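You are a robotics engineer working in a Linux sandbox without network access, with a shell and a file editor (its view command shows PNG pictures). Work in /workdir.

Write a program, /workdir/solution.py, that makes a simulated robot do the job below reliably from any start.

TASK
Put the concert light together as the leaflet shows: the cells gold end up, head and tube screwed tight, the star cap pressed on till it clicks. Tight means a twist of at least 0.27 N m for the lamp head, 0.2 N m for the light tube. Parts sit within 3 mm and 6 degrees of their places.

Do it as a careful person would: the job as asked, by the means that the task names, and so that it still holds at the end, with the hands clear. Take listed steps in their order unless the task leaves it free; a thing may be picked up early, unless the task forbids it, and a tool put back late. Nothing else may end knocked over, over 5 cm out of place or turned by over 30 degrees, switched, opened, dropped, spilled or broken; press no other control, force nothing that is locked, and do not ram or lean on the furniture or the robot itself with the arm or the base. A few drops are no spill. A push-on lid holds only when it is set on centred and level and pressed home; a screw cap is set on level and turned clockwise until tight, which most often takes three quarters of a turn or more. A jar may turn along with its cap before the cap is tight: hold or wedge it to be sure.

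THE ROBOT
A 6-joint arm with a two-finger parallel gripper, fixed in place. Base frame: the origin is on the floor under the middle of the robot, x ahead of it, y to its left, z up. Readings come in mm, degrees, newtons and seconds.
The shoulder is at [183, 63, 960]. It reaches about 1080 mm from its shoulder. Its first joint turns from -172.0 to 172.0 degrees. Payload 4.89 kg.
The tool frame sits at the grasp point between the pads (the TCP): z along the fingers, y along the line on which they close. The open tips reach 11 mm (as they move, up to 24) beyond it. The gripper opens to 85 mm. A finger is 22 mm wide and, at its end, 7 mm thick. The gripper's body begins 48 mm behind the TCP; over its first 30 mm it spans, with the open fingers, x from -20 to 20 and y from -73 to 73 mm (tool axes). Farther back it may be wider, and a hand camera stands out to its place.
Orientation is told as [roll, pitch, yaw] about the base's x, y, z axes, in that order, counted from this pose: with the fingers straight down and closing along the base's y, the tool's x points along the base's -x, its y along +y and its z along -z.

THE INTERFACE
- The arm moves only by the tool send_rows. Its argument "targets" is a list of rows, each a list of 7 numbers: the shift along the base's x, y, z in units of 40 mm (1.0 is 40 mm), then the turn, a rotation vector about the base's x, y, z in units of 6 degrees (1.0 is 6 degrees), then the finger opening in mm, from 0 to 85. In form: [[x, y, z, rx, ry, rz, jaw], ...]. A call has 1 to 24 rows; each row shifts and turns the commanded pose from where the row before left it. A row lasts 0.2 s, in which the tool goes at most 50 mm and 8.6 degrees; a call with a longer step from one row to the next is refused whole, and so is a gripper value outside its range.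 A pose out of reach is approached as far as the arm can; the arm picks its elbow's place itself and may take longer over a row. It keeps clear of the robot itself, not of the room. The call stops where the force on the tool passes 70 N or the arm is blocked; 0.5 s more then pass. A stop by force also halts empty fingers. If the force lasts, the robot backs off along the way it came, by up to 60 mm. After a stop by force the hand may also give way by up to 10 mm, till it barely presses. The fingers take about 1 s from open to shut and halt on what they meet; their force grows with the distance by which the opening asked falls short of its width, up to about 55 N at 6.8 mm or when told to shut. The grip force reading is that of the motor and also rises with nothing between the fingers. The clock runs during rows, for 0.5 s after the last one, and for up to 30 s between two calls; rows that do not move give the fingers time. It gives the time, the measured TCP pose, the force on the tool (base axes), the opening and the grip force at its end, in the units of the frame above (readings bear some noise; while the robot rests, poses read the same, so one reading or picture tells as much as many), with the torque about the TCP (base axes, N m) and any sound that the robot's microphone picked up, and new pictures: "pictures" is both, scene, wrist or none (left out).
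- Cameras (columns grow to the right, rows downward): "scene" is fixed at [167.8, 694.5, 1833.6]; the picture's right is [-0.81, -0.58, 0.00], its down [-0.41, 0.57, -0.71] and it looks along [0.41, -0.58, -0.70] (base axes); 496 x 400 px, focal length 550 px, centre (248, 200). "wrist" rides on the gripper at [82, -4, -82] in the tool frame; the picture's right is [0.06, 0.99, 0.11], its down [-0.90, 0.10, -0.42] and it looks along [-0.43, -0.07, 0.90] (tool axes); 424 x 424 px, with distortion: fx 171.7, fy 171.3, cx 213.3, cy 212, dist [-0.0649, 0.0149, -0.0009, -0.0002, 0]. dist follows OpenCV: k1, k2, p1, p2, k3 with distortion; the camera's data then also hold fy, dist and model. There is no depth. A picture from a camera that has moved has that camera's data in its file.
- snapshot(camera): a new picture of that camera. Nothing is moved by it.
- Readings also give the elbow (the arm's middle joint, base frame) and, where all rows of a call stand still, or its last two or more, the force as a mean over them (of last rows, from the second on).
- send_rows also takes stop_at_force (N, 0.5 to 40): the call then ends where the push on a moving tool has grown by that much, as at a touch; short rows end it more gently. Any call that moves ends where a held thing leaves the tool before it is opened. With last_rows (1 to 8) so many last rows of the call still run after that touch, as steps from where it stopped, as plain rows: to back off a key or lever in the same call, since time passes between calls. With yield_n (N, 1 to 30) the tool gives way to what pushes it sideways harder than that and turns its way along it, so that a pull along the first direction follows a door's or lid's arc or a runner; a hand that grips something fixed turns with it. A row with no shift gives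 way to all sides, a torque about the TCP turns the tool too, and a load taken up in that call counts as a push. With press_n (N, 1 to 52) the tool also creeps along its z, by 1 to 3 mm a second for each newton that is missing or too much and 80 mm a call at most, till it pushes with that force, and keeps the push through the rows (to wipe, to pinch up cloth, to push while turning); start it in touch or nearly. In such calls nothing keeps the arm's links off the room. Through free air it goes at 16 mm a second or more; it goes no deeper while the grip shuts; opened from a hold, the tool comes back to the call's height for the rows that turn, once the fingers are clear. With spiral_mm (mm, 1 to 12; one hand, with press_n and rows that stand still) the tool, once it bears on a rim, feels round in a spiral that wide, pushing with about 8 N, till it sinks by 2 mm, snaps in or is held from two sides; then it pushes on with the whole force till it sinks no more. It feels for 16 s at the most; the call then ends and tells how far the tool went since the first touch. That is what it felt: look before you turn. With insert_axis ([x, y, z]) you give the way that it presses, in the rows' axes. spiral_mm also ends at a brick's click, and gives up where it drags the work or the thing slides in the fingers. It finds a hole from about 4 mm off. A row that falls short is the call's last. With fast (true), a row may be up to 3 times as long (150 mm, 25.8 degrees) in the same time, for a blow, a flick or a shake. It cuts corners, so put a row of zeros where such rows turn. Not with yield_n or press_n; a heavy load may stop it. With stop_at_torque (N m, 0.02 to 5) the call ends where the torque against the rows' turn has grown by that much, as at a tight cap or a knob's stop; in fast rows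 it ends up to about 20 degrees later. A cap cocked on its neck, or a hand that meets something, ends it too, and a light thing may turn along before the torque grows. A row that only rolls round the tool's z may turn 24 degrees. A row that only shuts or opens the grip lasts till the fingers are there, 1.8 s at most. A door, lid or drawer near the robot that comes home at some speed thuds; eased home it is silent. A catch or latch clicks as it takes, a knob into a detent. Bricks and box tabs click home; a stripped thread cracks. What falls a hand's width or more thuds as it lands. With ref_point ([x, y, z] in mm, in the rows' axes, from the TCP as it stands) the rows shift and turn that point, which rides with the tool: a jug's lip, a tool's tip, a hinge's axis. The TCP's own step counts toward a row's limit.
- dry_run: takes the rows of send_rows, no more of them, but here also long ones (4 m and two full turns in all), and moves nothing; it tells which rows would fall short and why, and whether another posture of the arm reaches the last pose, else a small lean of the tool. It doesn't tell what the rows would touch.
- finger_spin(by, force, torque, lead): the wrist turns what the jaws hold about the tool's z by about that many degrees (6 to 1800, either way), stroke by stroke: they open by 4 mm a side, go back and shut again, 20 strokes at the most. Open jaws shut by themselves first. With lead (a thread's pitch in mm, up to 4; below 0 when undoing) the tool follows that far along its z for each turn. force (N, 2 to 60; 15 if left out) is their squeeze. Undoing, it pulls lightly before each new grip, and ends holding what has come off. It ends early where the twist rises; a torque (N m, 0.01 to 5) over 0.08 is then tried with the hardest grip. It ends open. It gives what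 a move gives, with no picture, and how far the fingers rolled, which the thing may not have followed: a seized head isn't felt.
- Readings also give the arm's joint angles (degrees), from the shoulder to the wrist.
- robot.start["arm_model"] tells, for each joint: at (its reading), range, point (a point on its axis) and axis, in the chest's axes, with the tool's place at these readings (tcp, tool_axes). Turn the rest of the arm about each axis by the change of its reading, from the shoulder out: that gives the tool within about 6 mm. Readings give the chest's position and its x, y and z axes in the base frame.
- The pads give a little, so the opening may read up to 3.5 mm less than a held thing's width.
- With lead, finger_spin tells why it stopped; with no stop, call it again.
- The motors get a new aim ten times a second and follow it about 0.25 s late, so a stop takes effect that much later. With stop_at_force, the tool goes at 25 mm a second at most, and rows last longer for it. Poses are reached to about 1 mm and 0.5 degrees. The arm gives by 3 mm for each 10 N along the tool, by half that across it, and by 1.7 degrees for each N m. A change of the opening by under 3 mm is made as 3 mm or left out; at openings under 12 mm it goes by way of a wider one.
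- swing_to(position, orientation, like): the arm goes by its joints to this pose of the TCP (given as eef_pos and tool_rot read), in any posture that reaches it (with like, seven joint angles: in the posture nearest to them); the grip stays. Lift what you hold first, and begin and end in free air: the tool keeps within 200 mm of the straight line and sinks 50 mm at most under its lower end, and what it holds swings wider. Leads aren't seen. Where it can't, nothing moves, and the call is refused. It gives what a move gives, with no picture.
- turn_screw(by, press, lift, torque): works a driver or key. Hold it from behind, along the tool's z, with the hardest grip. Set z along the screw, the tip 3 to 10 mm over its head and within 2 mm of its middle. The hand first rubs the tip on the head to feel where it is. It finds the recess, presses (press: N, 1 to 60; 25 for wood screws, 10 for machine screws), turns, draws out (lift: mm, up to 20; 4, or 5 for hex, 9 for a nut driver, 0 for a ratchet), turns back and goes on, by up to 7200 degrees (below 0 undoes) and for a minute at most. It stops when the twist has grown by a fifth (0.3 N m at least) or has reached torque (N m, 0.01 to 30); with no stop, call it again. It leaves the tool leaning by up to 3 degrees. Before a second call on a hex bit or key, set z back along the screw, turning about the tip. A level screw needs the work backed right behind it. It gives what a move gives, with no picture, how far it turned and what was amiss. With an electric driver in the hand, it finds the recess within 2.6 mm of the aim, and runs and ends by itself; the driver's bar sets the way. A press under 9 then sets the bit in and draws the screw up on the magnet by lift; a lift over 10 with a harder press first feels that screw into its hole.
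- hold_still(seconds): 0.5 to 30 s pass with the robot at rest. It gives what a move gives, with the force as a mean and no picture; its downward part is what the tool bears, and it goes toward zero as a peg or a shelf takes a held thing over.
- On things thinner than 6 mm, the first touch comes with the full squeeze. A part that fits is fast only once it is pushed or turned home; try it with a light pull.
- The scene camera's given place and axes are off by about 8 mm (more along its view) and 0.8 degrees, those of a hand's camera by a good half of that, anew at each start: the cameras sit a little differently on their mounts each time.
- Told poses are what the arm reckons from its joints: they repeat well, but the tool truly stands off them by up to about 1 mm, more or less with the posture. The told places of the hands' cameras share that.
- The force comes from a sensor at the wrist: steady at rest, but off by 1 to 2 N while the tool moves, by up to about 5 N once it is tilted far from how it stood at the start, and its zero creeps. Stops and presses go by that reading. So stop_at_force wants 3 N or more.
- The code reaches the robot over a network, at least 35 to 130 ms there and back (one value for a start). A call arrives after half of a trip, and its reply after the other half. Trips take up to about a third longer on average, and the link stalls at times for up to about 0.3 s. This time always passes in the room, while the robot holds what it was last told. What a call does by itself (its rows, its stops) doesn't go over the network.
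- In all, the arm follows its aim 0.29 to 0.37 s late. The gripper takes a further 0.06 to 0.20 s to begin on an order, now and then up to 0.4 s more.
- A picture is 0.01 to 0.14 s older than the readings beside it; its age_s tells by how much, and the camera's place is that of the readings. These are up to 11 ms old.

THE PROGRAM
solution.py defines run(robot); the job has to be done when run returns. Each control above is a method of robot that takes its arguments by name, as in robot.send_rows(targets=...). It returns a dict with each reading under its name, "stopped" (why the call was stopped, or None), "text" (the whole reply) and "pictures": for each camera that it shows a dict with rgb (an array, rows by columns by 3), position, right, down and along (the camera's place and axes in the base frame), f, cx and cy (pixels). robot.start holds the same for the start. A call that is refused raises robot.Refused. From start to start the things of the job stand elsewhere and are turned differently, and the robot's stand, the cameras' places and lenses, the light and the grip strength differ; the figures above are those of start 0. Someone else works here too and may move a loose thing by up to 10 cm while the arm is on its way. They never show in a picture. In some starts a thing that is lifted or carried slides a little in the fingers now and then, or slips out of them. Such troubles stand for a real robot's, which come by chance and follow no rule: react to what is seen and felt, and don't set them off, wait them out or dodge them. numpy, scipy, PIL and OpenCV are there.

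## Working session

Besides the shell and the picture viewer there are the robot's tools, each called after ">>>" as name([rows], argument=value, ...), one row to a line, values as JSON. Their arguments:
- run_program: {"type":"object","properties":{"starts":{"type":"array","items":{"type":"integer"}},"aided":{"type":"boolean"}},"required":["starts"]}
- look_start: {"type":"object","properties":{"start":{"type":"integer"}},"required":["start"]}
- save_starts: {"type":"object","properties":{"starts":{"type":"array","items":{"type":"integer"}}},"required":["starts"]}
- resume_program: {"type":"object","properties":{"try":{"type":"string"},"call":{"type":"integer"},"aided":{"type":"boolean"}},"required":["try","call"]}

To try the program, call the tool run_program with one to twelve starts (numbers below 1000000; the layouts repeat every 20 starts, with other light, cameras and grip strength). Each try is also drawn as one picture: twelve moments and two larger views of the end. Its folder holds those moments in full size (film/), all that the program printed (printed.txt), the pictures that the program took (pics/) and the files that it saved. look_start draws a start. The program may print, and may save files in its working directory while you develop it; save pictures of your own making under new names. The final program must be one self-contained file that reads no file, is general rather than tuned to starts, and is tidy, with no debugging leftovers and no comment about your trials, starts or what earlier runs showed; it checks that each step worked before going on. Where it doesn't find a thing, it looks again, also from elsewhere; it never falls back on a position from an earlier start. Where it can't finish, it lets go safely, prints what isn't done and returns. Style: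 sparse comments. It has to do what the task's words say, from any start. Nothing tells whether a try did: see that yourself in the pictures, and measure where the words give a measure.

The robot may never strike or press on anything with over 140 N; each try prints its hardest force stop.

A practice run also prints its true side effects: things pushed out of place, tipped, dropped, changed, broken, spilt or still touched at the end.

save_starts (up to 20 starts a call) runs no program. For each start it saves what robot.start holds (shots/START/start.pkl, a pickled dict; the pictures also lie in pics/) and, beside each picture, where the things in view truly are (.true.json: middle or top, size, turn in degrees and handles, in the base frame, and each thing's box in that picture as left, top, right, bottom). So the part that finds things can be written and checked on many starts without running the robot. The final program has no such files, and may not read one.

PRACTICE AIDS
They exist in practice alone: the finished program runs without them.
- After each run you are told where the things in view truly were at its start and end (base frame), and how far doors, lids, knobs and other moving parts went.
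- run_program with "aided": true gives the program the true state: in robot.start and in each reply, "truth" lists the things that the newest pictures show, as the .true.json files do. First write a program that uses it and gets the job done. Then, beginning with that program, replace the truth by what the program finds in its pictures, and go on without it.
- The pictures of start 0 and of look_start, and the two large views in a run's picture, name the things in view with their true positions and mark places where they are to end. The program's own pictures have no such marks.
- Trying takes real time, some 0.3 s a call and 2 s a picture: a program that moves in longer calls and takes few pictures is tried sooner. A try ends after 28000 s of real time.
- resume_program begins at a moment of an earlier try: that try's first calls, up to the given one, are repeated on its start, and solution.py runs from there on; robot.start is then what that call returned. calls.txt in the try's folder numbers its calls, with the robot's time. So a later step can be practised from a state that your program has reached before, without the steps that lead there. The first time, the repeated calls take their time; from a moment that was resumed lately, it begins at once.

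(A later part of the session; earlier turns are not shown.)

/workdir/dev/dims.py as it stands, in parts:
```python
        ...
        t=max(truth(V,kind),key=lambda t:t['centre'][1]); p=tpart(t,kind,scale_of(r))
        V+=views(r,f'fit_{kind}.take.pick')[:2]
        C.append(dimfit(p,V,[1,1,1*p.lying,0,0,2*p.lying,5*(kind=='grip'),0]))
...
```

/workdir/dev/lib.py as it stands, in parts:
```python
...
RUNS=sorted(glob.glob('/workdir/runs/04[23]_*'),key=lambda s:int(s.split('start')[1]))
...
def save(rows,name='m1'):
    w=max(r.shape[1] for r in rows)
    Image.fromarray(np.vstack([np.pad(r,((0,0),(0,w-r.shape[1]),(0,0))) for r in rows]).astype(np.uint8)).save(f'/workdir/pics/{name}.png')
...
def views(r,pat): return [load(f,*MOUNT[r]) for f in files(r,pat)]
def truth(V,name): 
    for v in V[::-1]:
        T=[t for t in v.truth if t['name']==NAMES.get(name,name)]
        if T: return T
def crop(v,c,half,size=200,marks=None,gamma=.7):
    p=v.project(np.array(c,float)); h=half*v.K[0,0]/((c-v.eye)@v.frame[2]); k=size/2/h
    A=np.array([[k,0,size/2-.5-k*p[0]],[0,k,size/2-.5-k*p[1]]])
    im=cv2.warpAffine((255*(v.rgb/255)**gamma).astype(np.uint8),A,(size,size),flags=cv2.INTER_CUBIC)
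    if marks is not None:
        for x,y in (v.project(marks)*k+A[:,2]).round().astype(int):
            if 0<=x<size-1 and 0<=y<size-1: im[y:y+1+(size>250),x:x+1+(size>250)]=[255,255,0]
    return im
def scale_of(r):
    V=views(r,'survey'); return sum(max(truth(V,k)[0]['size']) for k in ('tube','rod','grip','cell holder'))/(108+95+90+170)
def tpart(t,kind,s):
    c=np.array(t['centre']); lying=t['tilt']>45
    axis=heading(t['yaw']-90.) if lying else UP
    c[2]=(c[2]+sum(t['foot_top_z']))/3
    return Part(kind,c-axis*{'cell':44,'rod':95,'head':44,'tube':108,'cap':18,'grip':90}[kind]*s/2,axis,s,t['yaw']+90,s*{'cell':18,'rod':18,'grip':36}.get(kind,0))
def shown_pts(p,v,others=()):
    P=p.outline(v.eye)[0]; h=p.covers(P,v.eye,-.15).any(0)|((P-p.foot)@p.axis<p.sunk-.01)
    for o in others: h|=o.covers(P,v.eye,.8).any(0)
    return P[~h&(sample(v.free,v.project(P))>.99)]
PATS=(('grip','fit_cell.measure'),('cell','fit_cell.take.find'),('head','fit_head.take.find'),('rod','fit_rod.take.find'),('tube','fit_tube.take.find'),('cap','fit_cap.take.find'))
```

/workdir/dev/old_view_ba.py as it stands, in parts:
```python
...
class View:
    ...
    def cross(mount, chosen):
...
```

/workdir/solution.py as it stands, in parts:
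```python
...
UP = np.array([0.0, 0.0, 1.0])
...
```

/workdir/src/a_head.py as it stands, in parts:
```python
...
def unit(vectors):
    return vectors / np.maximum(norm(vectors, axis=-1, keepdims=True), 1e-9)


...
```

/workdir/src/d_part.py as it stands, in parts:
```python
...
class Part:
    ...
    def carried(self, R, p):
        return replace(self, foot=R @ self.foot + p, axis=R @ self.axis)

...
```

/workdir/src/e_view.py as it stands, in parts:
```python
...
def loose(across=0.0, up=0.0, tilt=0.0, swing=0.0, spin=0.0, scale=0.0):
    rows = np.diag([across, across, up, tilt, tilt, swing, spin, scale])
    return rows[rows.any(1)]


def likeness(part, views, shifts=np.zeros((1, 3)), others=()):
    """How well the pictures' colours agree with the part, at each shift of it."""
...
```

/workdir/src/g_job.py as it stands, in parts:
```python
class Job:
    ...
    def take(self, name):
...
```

```bash
cd /workdir/dev; cat > ih1.py <<'E'
from lib import *
def in_hand(held,v):
    part=held.carried(v.R,v.p)
    shifts=np.outer(np.arange(-2,13,1.),-UP)
    L=likeness(part,[v],shifts)
    rows=np.zeros((4,8)); rows[0,:3]=UP*3; rows[1,:3]=np.cross(v.R[:,1],UP)*.15; rows[2,:3]=v.R[:,1]*.3; rows[3,3:6]=v.R[:,1]*.3
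    R=[]
    for d in (0,4,8):
        p=part.carried(np.eye(3),-UP*d)
        for reach in (4,2): p,s=fit(p,[v],rows,reach)
        R.append((s+likeness(p,[v])[0]*.5-d*.004,s,p))
    _,s,p=max(R,key=lambda r:r[0])
    return p,s,likeness(p,[v])[0],part
rows=[]
for kind,pat in PATS[1:]:
  for r in RUNS:
    V=views(r,pat)[-3:]; P=views(r,f'fit_{kind}.take.pick')[-2:]; I=views(r,f'fit_{kind}.insert')[-3:]
    if len(I)<2: continue
    s=scale_of(r); t=min(truth(V,kind),key=lambda t:norm(t['centre']-P[0].p)); p=tpart(t,kind,s)
    for reach in (3,2): p,sup=fit(p,V,loose(2,2,0,3*p.lying),reach)
    held=replace(p.carried(P[0].R.T,-P[0].R.T@P[0].p),sunk=0); held=replace(held,foot=held.foot*[1,0,1],axis=unit(held.axis*[1,0,1]))
    out=f'{kind} {r[-7:]}'; ims=[]
    for v in P+I[:2]:
        q,sup,L,p0=in_hand(held,v); d=q.foot-p0.foot
        out+=f' | {np.array([d@np.cross(v.R[:,1],-UP),d@v.R[:,1],-d[2]]).round(1)} {sup:.2f} {L:.2f}'
        ims.append(crop(v,q.middle,q.length*.5+12,300,shown_pts(q,v)))
    if int(r.split('start')[1]) in (0,2,4,5,6,7,11,13): print(out)
    if r.endswith('start2'): rows.append(np.hstack(ims))
save(rows)
E
OMP_NUM_THREADS=1 python ih1.py
```

```text
cell _start0 | [-0.  -0.  -0.9] 0.09 0.00 | [-0.1 -0.2 -0.1] 0.63 0.78 | [-0.   0.   0.6] 0.52 0.78 | [ 0.  -0.1 -0.4] 0.60 0.76
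cell _start2 | [ 0.  -0.  -0.1] 0.33 0.59 | [-0.1 -0.1 -0.7] 0.53 0.78 | [ 0.  -0.2 -0. ] 0.42 0.71 | [ 0.  -0.2 -0.6] 0.50 0.69
cell _start4 | [-0.   0.1 -1.3] 0.29 0.34 | [-0.  -0.1 -1. ] 0.61 0.75 | [ 0.   0.3 -1.6] 0.53 0.74 | [ 0.  -0.2 -1.3] 0.48 0.72
cell _start5 | [-0.   0.1 -0.6] 0.30 0.60 | [-0.1  0.1 -1.2] 0.55 0.78 | [-0.   0.3 -1.3] 0.45 0.73 | [ 0.   0.5 -1.1] 0.46 0.71
cell _start6 | [ 0.  -0.3  4.9] 0.23 -0.00 | [-0.1  0.3 -0.3] 0.66 0.79 | [-0.1  0.3  0.4] 0.58 0.79 | [-0.   0.1  0.3] 0.60 0.78
cell _start7 | [-0.  -0.4  0.7] 0.42 0.58 | [-0.1  0.2  1.1] 0.65 0.79 | [-0.   0.1  0.9] 0.55 0.72 | [ 0.  -0.1  1.6] 0.61 0.73
cell start11 | [-0.   0.2  1.2] 0.43 0.56 | [-0.1  0.1  1. ] 0.61 0.76 | [-0.   0.2  1.3] 0.57 0.69 | [-0.   0.2  0.8] 0.67 0.71
cell start13 | [-0.  -0.4  0.7] 0.41 0.60 | [-0.1 -0.3  1.1] 0.64 0.79 | [-0.   0.1  0.5] 0.57 0.68 | [0.  0.1 0.7] 0.63 0.70
head _start0 | [-0.1 -0.1 -0.2] 0.64 0.73 | [-0.  -0.1 -0. ] 0.58 0.72 | [ 0. -0.  0.] 0.58 0.72 | [-0.   0.   0.1] 0.58 0.72
head _start2 | [-0.   0.1  0.3] 0.57 0.72 | [ 0.  -0.1 -0. ] 0.55 0.70 | [ 0.2  0.  -0.1] 0.55 0.67 | [-0.  -0.2  0.1] 0.51 0.67
head _start4 | [ 0.1 -0.5 -1.1] 0.56 0.70 | [-0.1 -0.4 -0.9] 0.65 0.66 | [ 0.1 -0.6 -0.7] 0.52 0.71 | [ 0.1 -0.2 -0.6] 0.53 0.71
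head _start5 | [-0.1  0.  -0.4] 0.57 0.70 | [ 0.   0.1 -0.2] 0.56 0.71 | [-0.1  0.1 -0.5] 0.55 0.69 | [-0.  -0.2 -0.2] 0.53 0.70
head _start6 | [-0.2 -0.1  0.2] 0.61 0.70 | [-0.1  0.2  0.3] 0.59 0.70 | [-0.   0.1  0.5] 0.58 0.66 | [-0.1 -0.2  0.4] 0.59 0.68
head _start7 | [-0.2  0.   0.2] 0.59 0.61 | [-0.1 -0.   0. ] 0.58 0.56 | [-0.2 -0.2 -0.4] 0.60 0.64 | [-0.1 -0.2  0.3] 0.61 0.66
head start11 | [-0.3 -0.   0.7] 0.57 0.63 | [-0.2 -0.1  0.5] 0.52 0.58 | [-0.1 -0.2  0.3] 0.50 0.66 | [-0.1  0.1  0.8] 0.58 0.68
head start13 | [-0.1 -0.3  0.1] 0.63 0.70 | [-0.1 -0.4  0.4] 0.61 0.67 | [-0.1 -0.2  0.3] 0.56 0.68 | [-0.1 -0.3  0.4] 0.56 0.65
rod _start0 | [ 0.1 -0.1 -2.1] 0.40 0.80 | [-0.3 -0.1 -0.3] 0.48 0.89 | [-0.3  0.3 -0.1] 0.48 0.73 | [-0.3  0.2 -0.1] 0.49 0.70
rod _start2 | [ 0.   0.  -0.3] 0.32 0.59 | [-0.1  0.  -0.1] 0.39 0.81 | [-0.2 -0.2 -0.7] 0.42 0.72 | [-0.3  0.2 -0.7] 0.46 0.71
rod _start4 | [ 0.1  0.  -0.6] 0.33 0.55 | [-0.  -0.1 -0.1] 0.46 0.83 | [ 0.1 -0.3 -0.5] 0.48 0.69 | [ 0.1 -0.4 -0.1] 0.49 0.65
rod _start5 | [ 0.   0.8 -0.5] 0.36 0.74 | [-0.2  0.8 -0.6] 0.40 0.87 | [-0.1  0.5 -0.3] 0.35 0.81 | [-0.3  0.2 -1.2] 0.35 0.76
rod _start6 | [ 0.  -0.5 -0.1] 0.40 0.70 | [-0.3  0.2 -0. ] 0.55 0.82 | [-0.3  0.1 -0.5] 0.57 0.74 | [-0.3 -0.2 -0.6] 0.53 0.73
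rod _start7 | [ 0.   0.3 -0.8] 0.44 0.70 | [-0.2  0.  -0.8] 0.47 0.75 | [-0.2  0.2 -0.9] 0.64 0.69 | [-0.2 -0.  -0.8] 0.61 0.66
rod start11 | [-0.  -0.1 -0.6] 0.46 0.74 | [-0.1  0.1 -3.6] 0.54 0.81 | [-0.3 -0.1 -0.6] 0.54 0.68 | [-0.4  0.2 -1.1] 0.52 0.62
rod start13 | [-0.  -0.  -0.4] 0.44 0.58 | [-0. -0. -3.] 0.54 0.82 | [-0.2 -0.4 -0.3] 0.53 0.72 | [-0.4 -0.  -0.9] 0.56 0.73
tube _start0 | [-0.1 -0.1 -1.4] 0.56 0.66 | [-0.3  0.1 -0.8] 0.47 0.73 | [ 0.   0.3 -0.1] 0.40 0.77 | [ 0.1  0.2 -0.3] 0.43 0.71
tube _start2 | [-0.2  0.  -1.6] 0.56 0.86 | [-0.1  0.  -1.9] 0.51 0.85 | [-0.1  0.1  0.9] 0.43 0.66 | [ 0.2 -0.1  1.2] 0.32 0.64
tube _start4 | [-0.1 -0.4 -2.4] 0.52 0.68 | [-0.1 -0.5 -2.4] 0.47 0.70 | [ 0.3 -0.1  1.2] 0.53 0.46 | [ 0.5 -0.5  0.8] 0.46 0.43
tube _start5 | [-0.  -0.1 -1.7] 0.45 0.66 | [-0.1  0.  -1.4] 0.45 0.71 | [-0.  -0.   0.6] 0.40 0.80 | [0.2 0.5 0.7] 0.44 0.72
tube _start6 | [ 0.  -0.5 -0.6] 0.53 0.67 | [-0.1 -0.6 -0.6] 0.42 0.75 | [-0.1 -0.2  0.1] 0.51 0.60 | [ 0.1 -0.1  0. ] 0.48 0.55
tube _start7 | [-0.  -0.  -0.9] 0.58 0.64 | [-0.1  0.  -1. ] 0.60 0.62 | [0.3 0.  0.8] 0.57 0.28 | [ 0.4 -0.2  0.9] 0.54 0.30
tube start11 | [-0.1 -0.   0.4] 0.45 0.39 | [-0.1 -0.1  0.9] 0.42 0.48 | [0.4 0.  0. ] 0.52 0.46 | [ 0.3 -0.3 -0.3] 0.48 0.31
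tube start13 | [-0.2 -0.2  0.7] 0.54 0.84 | [-0.2 -0.3  0.2] 0.55 0.86 | [-0.  -0.2 -0.1] 0.49 0.63 | [ 0.2 -0.1 -0.4] 0.50 0.63
cap _start0 | [-0.  -0.3  0.2] 0.73 0.82 | [ 0.  -0.2  0.6] 0.68 0.81 | [-0.   0.   0.8] 0.49 0.80 | [-0.1 -0.   0.4] 0.56 0.80
cap _start2 | [0.1 0.  0. ] 0.55 0.79 | [-0.1 -0.2  0.8] 0.50 0.76 | [-0.1 -0.1 -0. ] 0.38 0.78 | [-0.1 -0.2  0.6] 0.43 0.74
cap _start4 | [ 0.  -0.  -0.6] 0.69 0.81 | [-0.1 -0.4  0. ] 0.52 0.80 | [-0.1 -0.3 -0.3] 0.52 0.79 | [-0.1 -0.1 -0.2] 0.56 0.79
cap _start5 | [-0.   0.1 -0.1] 0.71 0.81 | [ 0.   0.2 -0.2] 0.63 0.80 | [-0.   0.1  0.8] 0.53 0.80 | [-0.1  0.1 -0.1] 0.47 0.80
cap _start6 | [-0.1 -0.2  0.1] 0.66 0.81 | [-0.1 -0.1  0.2] 0.48 0.81 | [-0.1  0.   0.4] 0.43 0.74 | [-0.   0.3  0.4] 0.43 0.74
cap _start7 | [-0.  -0.2  0.4] 0.62 0.71 | [-0.1 -0.2  0.5] 0.52 0.70 | [-0.1 -0.1  0.6] 0.52 0.77 | [-0.1  0.   0.2] 0.54 0.75
cap start13 | [-0.1  0.2  0.2] 0.66 0.82 | [-0.  -0.1  0.3] 0.60 0.81 | [-0.   0.1  0.3] 0.51 0.76 | [-0.   0.   0.1] 0.46 0.75
```

View /workdir/pics/m1.png

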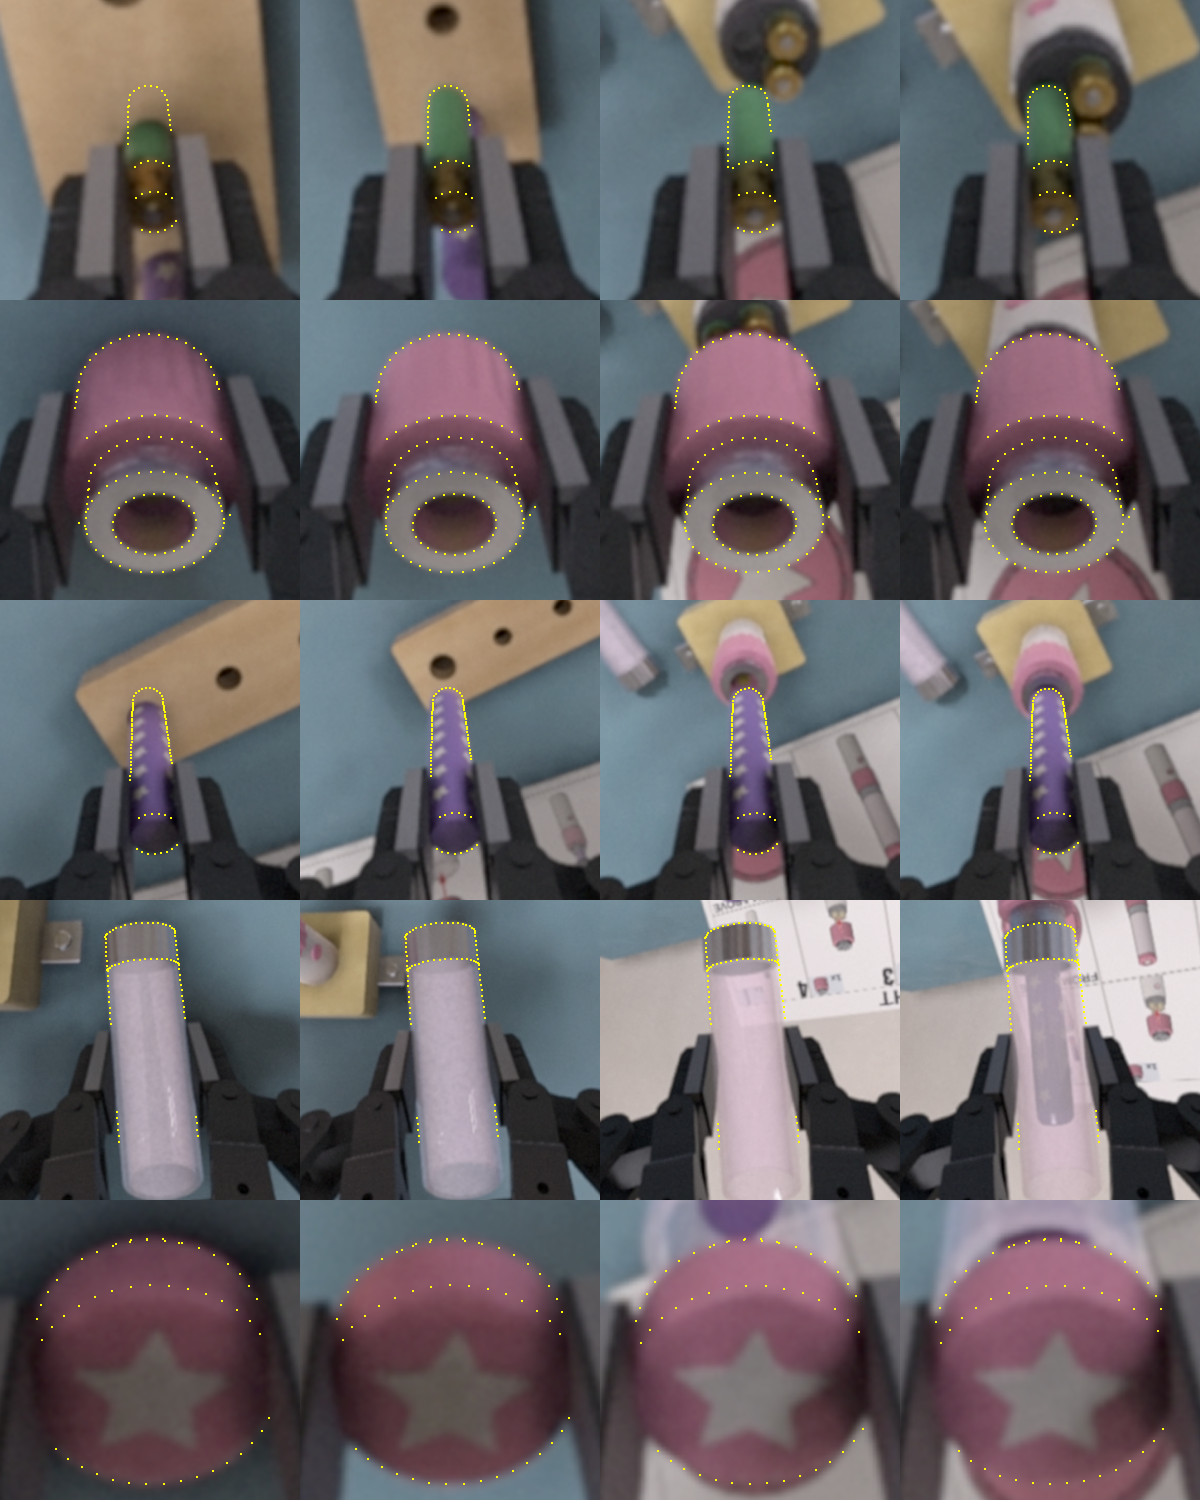

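```bash
cd /workdir; ls -lt dev/*.py | sed -n 10,30p | awk '{print $8,$9}' | tr '\n' ' '; cat dev/t6.py | head -90; head -c 2500 runs/047_start13/log.txt; echo; grep -h "stroke\|tighten\|done" runs/042_start14/log.txt | cut -c1-110
```

```text
22:21 dev/v2.py 22:21 dev/cal2.py 22:21 dev/old_view_ba.py 22:20 dev/fing5.py 22:20 dev/fing4.py 22:18 dev/fing3.py 22:18 dev/fing2.py 22:18 dev/v1.py 22:17 dev/fing1.py 22:16 dev/fing0.py 22:16 dev/cal1.py 22:15 dev/crop.py 22:05 dev/t6.py 19:55 dev/stub.py 19:44 dev/t5.py 19:33 dev/t4.py 19:20 dev/turns.py 19:09 dev/t1.py 19:09 dev/summ.py 18:47 dev/t3.py 18:24 dev/t2.py def run(robot):
    arm = Arm(robot); kind = 'head'
    T = {t['name']: t for t in robot._r.snapshot(camera='wrist')['truth']}
    c = np.array(T['lamp head']['centre'])
    log('start', rel(arm, kind))
    q = pose(c + UP * 10, arm.square(c) + 90)
    arm.move(shifted(q, UP * 50)); arm.move(q, step=5); arm.settle(q, 0.5)
    zero = arm.force, arm.torque
    tw = lambda: round(-(arm.torque - zero[1]) @ arm.R[:, 2], 2)
    arm.grip(0)
    pivot = c - UP * 86
    side = heading(arm.q[5] + 40)
    for k in range(6):
        for _ in range(14):
            if -(arm.force - zero[0]) @ unit(side - arm.R[:, 2] * (side @ arm.R[:, 2])) > 8 or norm(arm.q[3:5]) > 10: break
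            arm.send([np.r_[0, 0, 0, np.cross(UP, side) * 1.0], np.zeros(6)], ref_point=list(pivot - arm.p), press_n=30)
        arm.roll(12, 3, press_n=30)
        log('lean', round(norm(arm.q[3:5]), 1), ((arm.force - zero[0]) @ arm.R).round(), 'tw', tw(), rel(arm, kind))
    arm.move(pose(q[:3], arm.q[5]), step=4)
    arm.ease(zero[0])
    arm.grip(60); arm.lift(100); log(rel(arm, kind))
[40]   in hand head [-0.    0.12 -0.33] tilt 0 
[43]   in hand head [ 0.73 -0.04  0.07] tilt 1 
[47]   in hand head [ 0.31  0.27 -0.14] tilt 0 
[53]   in hand head [0.24 0.16 0.27] tilt 0 
[54]   sunk head 7.9 of 7.5 off [ 0.15 -0.26]
[55]   in hand head [ 0.51 -0.   -0.24] tilt 0 
[57] start rel -23 low -88
[64] stroke 0.02 rel 38 low -88
[73] stroke 0.04 rel 99 low -89
[82] stroke 0.03 rel 162 low -90
[91] stroke 0.12 rel 100 low 37
[106] lean 7.4 [  9.  -6. -28.] tw 0.6 rel 100 low 26
[108] lean 6.7 [  4.  -9. -29.] tw 0.51 rel 100 low 17
[110] lean 6.5 [ -0. -13. -26.] tw 0.5 rel 100 low 15
[112] lean 5.9 [ -3. -13. -26.] tw 0.84 rel 100 low 14
[114] lean 6.1 [ -7. -15. -23.] tw 0.44 rel 100 low 13
[116] lean 6.2 [ -7.  -6. -28.] tw 0.63 rel 100 low 10
[118] lean 6.9 [ -5.   0. -27.] tw 0.18 rel 100 low 8
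[122] lean 9.2 [ -8.   1. -28.] tw 0.1 rel 99 low 4
[129] rel 100 low 7
[129] cpu 2

[240]   stroke head 853.8 2.0 tw 0.03 rel 152 low -88
[249]   stroke head 854.0 1.9 tw 0.03 rel -147 low -90
[258]   stroke head 853.4 1.8 tw 0.17 rel -65 low -113
[270]   stroke head 854.0 0.8 tw 0.2 rel -77 low -41
[283]   tighten lean 3.2 F [  4.  -3. -37.] tw 0.15 rel -79 low -52
[288]   tighten lean 5.4 F [  0.  -7. -39.] tw 0.27 rel -83 low -61
[290]   tighten lean 5.1 F [ -0.  -6. -40.] tw 0.22 rel -84 low -72
[295]   tighten lean 7.4 F [ -4.  -8. -41.] tw 0.36 rel -89 low -79
[297]   tighten lean 7.8 F [ -6.  -6. -38.] tw 0.27 rel -90 low -90
[300]   tighten lean 8.5 F [ -9.  -9. -39.] tw 0.36 rel -92 low -100
[302]   tighten lean 8.6 F [-11.  -6. -39.] tw 0.3 rel -93 low -111
[305]   tighten lean 9.6 F [-13.  -4. -39.] tw 0.36 rel -95 low -121
[308]   tighten lean 10.7 F [-15.  -3. -38.] tw 0.39 rel -96 low -131
[310]   tighten lean 10.9 F [-15.   1. -39.] tw 0.37 rel -97 low -140
[316]   done rel -94 low -147
[427]   stroke tube 956.7 1.8 tw 0.03 rel 30 low 118
[437]   stroke tube 956.9 1.7 tw 0.03 rel 92 low 116
[447]   stroke tube 957.0 1.2 tw 0.16 rel 162 low 105
[456]   stroke tube 956.6 0.6 tw 0.17 rel 163 low 167
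[468]   tighten lean 1.6 F [  4.  -1. -40.] tw 0.22 rel 162 low 155
[471]   tighten lean 2.3 F [  2.  -3. -38.] tw 0.27 rel 163 low 142
[474]   tighten lean 3.3 F [  0.  -4. -39.] tw 0.26 rel 163 low 130
[477]   tighten lean 4.4 F [ -2.  -3. -40.] tw 0.25 rel 163 low 118
[481]   tighten lean 5.8 F [ -3.  -4. -38.] tw 0.4 rel 163 low 106
[483]   tighten lean 6.1 F [ -5.  -4. -39.] tw 0.36 rel 163 low 94
[485]   tighten lean 6.4 F [ -7.  -3. -39.] tw 0.47 rel 162 low 83
[490]   done rel 163 low 81
```

```bash
cd /workdir; cat dev/t3.py | head -70; for r in 044_start1 044_start12 044_start4 044_start7; do echo $r; grep -v "in hand" runs/$r/log.txt | cut -c1-100 | tail -22; done
```

```text
def run(robot):
    arm = Arm(robot); arm.jaw = 31
    def truth(n):
        t = [t for t in robot._r.snapshot(camera='wrist')['truth'] if t['name'] == n]
        return t[0] if t else dict(centre=[0, 0, 0], yaw=0)
    A, b = [], []
    for y in range(-170, 140, 25):
        arm.move(pose([591 + np.random.rand(), -209 + np.random.rand(), 900], y), rest=2)
        A.append(np.c_[np.eye(2), arm.R[:2, :2]]); b.append((truth('lamp head')['centre'] - arm.p)[:2])
    x = np.linalg.lstsq(np.concatenate(A), np.concatenate(b), rcond=None)[0]
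    log('bias, ecc', x, truth('light grip'))
    c = np.array([591.5 - x[0], -209.3 - x[1], 872.4])
    for yaw in range(-20, 110, 5):
        p = c - axes(pose(c, yaw)) @ [x[2], x[3], 0]
        arm.move(pose(p + UP * 7, yaw), step=5)
        arm.move(pose(p + UP * 3, yaw), step=5)
        e = (arm.p - p)[:2]
        g = truth('light grip')
        arm.send([np.r_[0, 0, -2, 0, 0, 0]] * 3, stop_at_force=5)
        log(yaw, e, g['centre'], g['yaw'], 'sunk', round(c[2] - arm.p[2], 1))
        arm.send([np.r_[0, 0, 3, 0, 0, 0]] * 3)
044_start1
[67]   sunk cell 14.1 of 14.8 off [-0.44 -0.4 ]
[73]   touch at 0.9
[74]   pressed to 0.6
[116]   sunk cell 15.3 of 14.8 off [-0.2  -0.53]
[122]   touch at 0.7
[123]   pressed to 0.8
[165]   sunk cell 14.3 of 14.8 off [-0.31 -0.1 ]
[171]   touch at 0.9
[172]   pressed to 0.6
[214]   sunk head 7.6 of 7.9 off [ 0.17 -0.08]
[222]   stroke head 852.3 1.2 tw 0.01 rel -61 low -99
[231]   stroke head 852.1 1.2 tw 0.04 rel 0 low -101
[241]   stroke head 852.5 1.6 tw 0.04 rel 61 low -102
[250]   stroke head 852.3 0.5 tw 0.16 rel -62 low 82
[273]   tighten lean 5.7 F [  3.  -1. -39.] tw 0.17 rel -72 low 80
[276]   tighten lean 6.6 F [  2.  -7. -40.] tw 0.47 rel -80 low 77
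[278]   tighten lean 7.0 F [  1.  -6. -41.] tw 0.65 rel -86 low 71
[282]   done rel -82 low 66
[285] cpu 5
044_start12
[152]   sunk cell 15.2 of 15.0 off [-0.03  0.15]
[158]   touch at 0.1
[159]   pressed to -0.2
[197]   sunk head -0.0 of 8.0 off [0.3 0.3]
[199]   sunk head 0.1 of 8.0 off [-0.13 -0.1 ]
[203]   sunk head 0.0 of 8.0 off [ 0.31 -0.85]
[212]   sunk head 0.0 of 8.0 off [-0.67  0.8 ]
[217]   sunk head 0.1 of 8.0 off [0.83 0.1 ]
[222]   sunk head 0.2 of 8.0 off [-0.82  0.08]
[225]   sunk head 7.6 of 8.0 off [-0.72 -0.52]
[233]   stroke head 862.5 1.1 tw 0.04 rel 32 low -92
[242]   stroke head 863.1 1.2 tw 0.05 rel 93 low -94
[251]   stroke head 862.6 2.0 tw 0.04 rel 156 low -97
[260]   stroke head 863.0 1.0 tw 0.17 rel -42 low 161
[278]   tighten lean 5.6 F [  4.  -3. -40.] tw 0.2 rel -50 low 157
[281]   tighten lean 6.4 F [  4.  -6. -39.] tw 0.29 rel -50 low 147
[284]   tighten lean 7.1 F [  2.  -8. -40.] tw 0.23 rel -49 low 137
[287]   tighten lean 7.7 F [ -5. -11. -38.] tw 0.99 rel -49 low 132
[289]   tighten lean 7.8 F [ -5. -10. -40.] tw 0.44 rel -49 low 122
[291]   tighten lean 7.6 F [ -5. -16. -39.] tw 1.57 rel -50 low 116
[297]   done rel -50 low 114
[301] cpu 5
044_start4
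[77]   pressed to 0.6
[118]   sunk cell 15.3 of 15.5 off [-0.12 -0.26]
[124]   touch at 0.8
[125]   pressed to 0.4
[163]   sunk cell 15.2 of 15.5 off [-0.34  0.15]
[169]   touch at 0.8
[170]   pressed to 0.4
[216]   sunk head -0.0 of 8.3 off [ 0.5 -0.3]
[226]   sunk head 1.0 of 8.3 off [-0.82 -0.05]
[231]   sunk head 7.8 of 8.3 off [-0.12  0.32]
[239]   stroke head 859.0 1.2 tw 0.03 rel -6 low -101
[250]   stroke head 859.5 1.5 tw 0.04 rel 56 low -102
[259]   stroke head 859.7 1.4 tw 0.04 rel 117 low -103
[268]   stroke head 860.4 0.7 tw 0.16 rel -58 low 132
[286]   tighten lean 6.5 F [  4.  -5. -39.] tw 0.23 rel -63 low 125
[288]   tighten lean 6.6 F [  4.  -7. -39.] tw 0.33 rel -63 low 114
[290]   tighten lean 6.4 F [ -1.  -5. -40.] tw 0.19 rel -63 low 102
[293]   tighten lean 7.3 F [ -2.  -5. -40.] tw 0.07 rel -63 low 90
[296]   tighten lean 7.6 F [ -1. -10. -35.] tw 0.77 rel -63 low 86
[299]   tighten lean 8.1 F [ -6.  -8. -34.] tw 0.46 rel -63 low 85
[305]   done rel -63 low 85
[309] cpu 5
044_start7
[159]   sunk cell 14.8 of 14.8 off [-0.05  0.28]
[165]   touch at 0.9
[166]   pressed to 1.0
[202]   sunk head 0.3 of 7.9 off [0.16 0.04]
[207]   sunk head 0.5 of 7.9 off [-0.14 -0.2 ]
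[217]   sunk head 0.4 of 7.9 off [0.3  0.16]
[224]   sunk head 0.4 of 7.9 off [-0.3   0.48]
[234]   sunk head 0.7 of 7.9 off [ 0.32 -0.82]
[238]   sunk head 0.3 of 7.9 off [-0.74 -0.06]
[242]   sunk head 0.4 of 7.9 off [ 0.86 -0.38]
[245]   sunk head 0.5 of 7.9 off [0.19 0.67]
[249]   sunk head 0.4 of 7.9 off [-0.5  -0.62]
[252]   sunk head 8.1 of 7.9 off [1.3  0.38]
[260]   stroke head 861.2 1.1 tw 0.03 rel -149 low -106
[271]   stroke head 860.8 1.1 tw 0.03 rel -88 low -107
[281]   stroke head 860.9 1.3 tw 0.03 rel -27 low -108
[291]   stroke head 860.6 0.3 tw 0.17 rel -163 low 89
[309]   tighten lean 5.4 F [  5.  -1. -40.] tw 0.5 rel -163 low 79
[312]   tighten lean 6.4 F [  6.  -4. -39.] tw 0.22 rel -163 low 68
[315]   tighten lean 7.0 F [  6. -10. -39.] tw 1.29 rel -164 low 62
[320]   done rel -163 low 58
[324] cpu 5
```

```bash
cd /workdir; for r in runs/04[23]_*; do echo -n "${r:9} "; grep "stroke" $r/log.txt | awk '{printf "%s %s/%s  ", substr($3,1,1),$5,$7}'; echo; done; grep -h "touch at\|pressed to\|heard" runs/042_start14/log.txt runs/043_start4/log.txt | tr '\n' ' '; grep -h "heard" runs/04*/moves.txt | grep -o "heard[^']*" | sort | uniq -c;  grep "pick.grip\|regrip.grip" runs/042_start14/moves.txt | awk '{print $2,$NF}' | tr '\n' ' '
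```

```text
start0 h 1.4/0.02  h 1.4/0.04  h 1.6/0.03  h 1.2/0.05  h 0.3/0.22  t 1.2/0.01  t 1.3/0.03  t 1.2/0.04  t 1.4/0.02  t 0.4/0.18  
start10 h 1.0/0.01  h 1.0/0.04  h 1.2/0.03  h 1.0/0.22  t 1.4/0.01  t 0.9/0.03  t 1.1/0.0  t 1.0/0.24  
start11 h 1.2/0.04  h 1.1/0.04  h 1.3/0.04  h 1.5/0.23  
start13 h 1.4/0.01  h 2.7/0.03  h 3.2/0.02  h 0.5/0.15  t 3.0/-0.0  t 1.7/0.01  t 2.1/0.01  t 1.0/0.16  
start14 h 2.0/0.03  h 1.9/0.03  h 1.8/0.17  h 0.8/0.2  t 1.8/0.03  t 1.7/0.03  t 1.2/0.16  t 0.6/0.17  
start3 h 1.2/0.05  h 1.2/0.04  h 1.4/0.04  h 1.7/0.04  h 0.4/0.17  
start5 h 1.3/0.01  h 1.2/0.03  h 1.4/0.02  h 1.2/0.15  t 1.3/0.02  t 1.5/0.02  t 1.4/0.01  t 1.3/0.14  
start6 h 1.5/0.03  h 1.4/0.03  h 1.0/0.18  h 0.2/0.17  t 1.5/0.0  t 1.6/0.0  t 1.3/0.12  t 1.1/0.14  
start8 h 1.6/0.03  h 1.0/0.04  h 1.2/0.02  h 1.3/0.02  h 0.6/0.3  
start9 
start1 h 1.5/0.04  h 1.0/0.05  h 1.4/0.04  h 0.5/0.16  
start12 h 1.6/0.03  h 1.3/0.03  h 1.4/0.04  h 1.3/0.21  t 1.2/0.01  t 1.1/0.05  t 1.3/0.03  t 0.7/0.22  
start15 h 1.0/0.06  h 1.2/0.05  h 1.4/0.04  h 1.0/0.2  t 2.1/-0.04  t 1.4/0.04  t 2.0/0.01  t 1.5/0.18  
start16 h 1.4/0.03  h 1.0/0.05  h 1.4/0.02  h 0.7/0.23  t 1.4/0.04  t 1.1/0.06  t 1.2/0.03  t 0.7/0.16  
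start17 h 1.7/0.04  h 1.4/0.02  h 1.8/0.03  h 0.5/0.2  t 1.7/0.02  t 1.7/0.04  t 2.8/0.03  t 2.8/0.17  
start18 h 1.2/0.04  h 1.3/0.02  h 1.3/0.02  h 1.5/0.04  h 0.5/0.29  t 1.5/0.02  t 1.3/0.03  t 1.2/0.02  t 1.3/0.01  t 0.5/0.29  
start19 h 1.1/0.03  h 1.2/0.01  h 1.6/0.01  h 0.6/0.23  
start2 h 10.4/0.03  h 5.1/0.04  h 8.8/0.05  h 9.6/0.03  h 6.3/0.14  t 16.1/0.01  t 14.7/0.02  t 17.9/0.02  t 16.6/0.02  t 17.2/0.16  
start4 h 1.6/-0.03  h 1.3/0.05  h 1.4/0.03  h 1.0/0.14  t 1.7/0.04  t 1.5/0.04  t 1.3/0.03  t 1.4/0.17  
start7 h 1.0/0.06  h 1.2/0.02  h 1.7/0.02  h 0.6/0.19  t 1.6/0.02  t 1.0/0.03  t 1.3/0.03  t 0.8/0.18  
[70]   touch at 0.7 [71]   pressed to 0.4 [117]   touch at 0.9 [118]   pressed to 0.6 [173]   touch at 0.9 [174]   pressed to 0.4 [365]   touch at 0.1 [366]   pressed to 0.2 [542]   touch at 1.1 [543]     heard: snap [543]   pressed to -0.8 [79]   touch at 0.8 [80]   pressed to 0.4 [122]   touch at 0.8 [123]   pressed to 0.5 [166]   touch at 0.6 [167]   pressed to 0.3 [324]   touch at 0.0 [325]   pressed to -0.2 [498]   touch at 0.0 [499]     heard: snap [499]   pressed to -1.7      14 heard: snap
      2 heard: thud
fit_cell.take.pick.grip 10.5 fit_cell.take.pick.grip 10.5 fit_cell.take.pick.grip 10.5 fit_head.take.pick.grip 38.1 fit_head.screw.regrip.grip 53.2 fit_head.screw.regrip.grip 38.3 fit_head.screw.regrip.grip 53.2 fit_head.screw.regrip.grip 38.1 fit_head.screw.regrip.grip 53.2 fit_head.screw.regrip.grip 38.1 fit_head.screw.regrip.grip 52.9 fit_head.screw.regrip.grip 38.1 fit_head.screw.regrip.grip 52.9 fit_head.screw.regrip.grip 38.1 fit_rod.take.pick.grip 15.9 fit_tube.take.pick.grip 34.0 fit_tube.screw.regrip.grip 33.5 fit_tube.screw.regrip.grip 48.3 fit_tube.screw.regrip.grip 34.0 fit_tube.screw.regrip.grip 48.1 fit_tube.screw.regrip.grip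 32.7 fit_tube.screw.regrip.grip 47.5 fit_tube.screw.regrip.grip 33.5 fit_tube.screw.regrip.grip 48.1 fit_tube.screw.regrip.grip 33.2 fit_cap.take.pick.grip 33.2 
```

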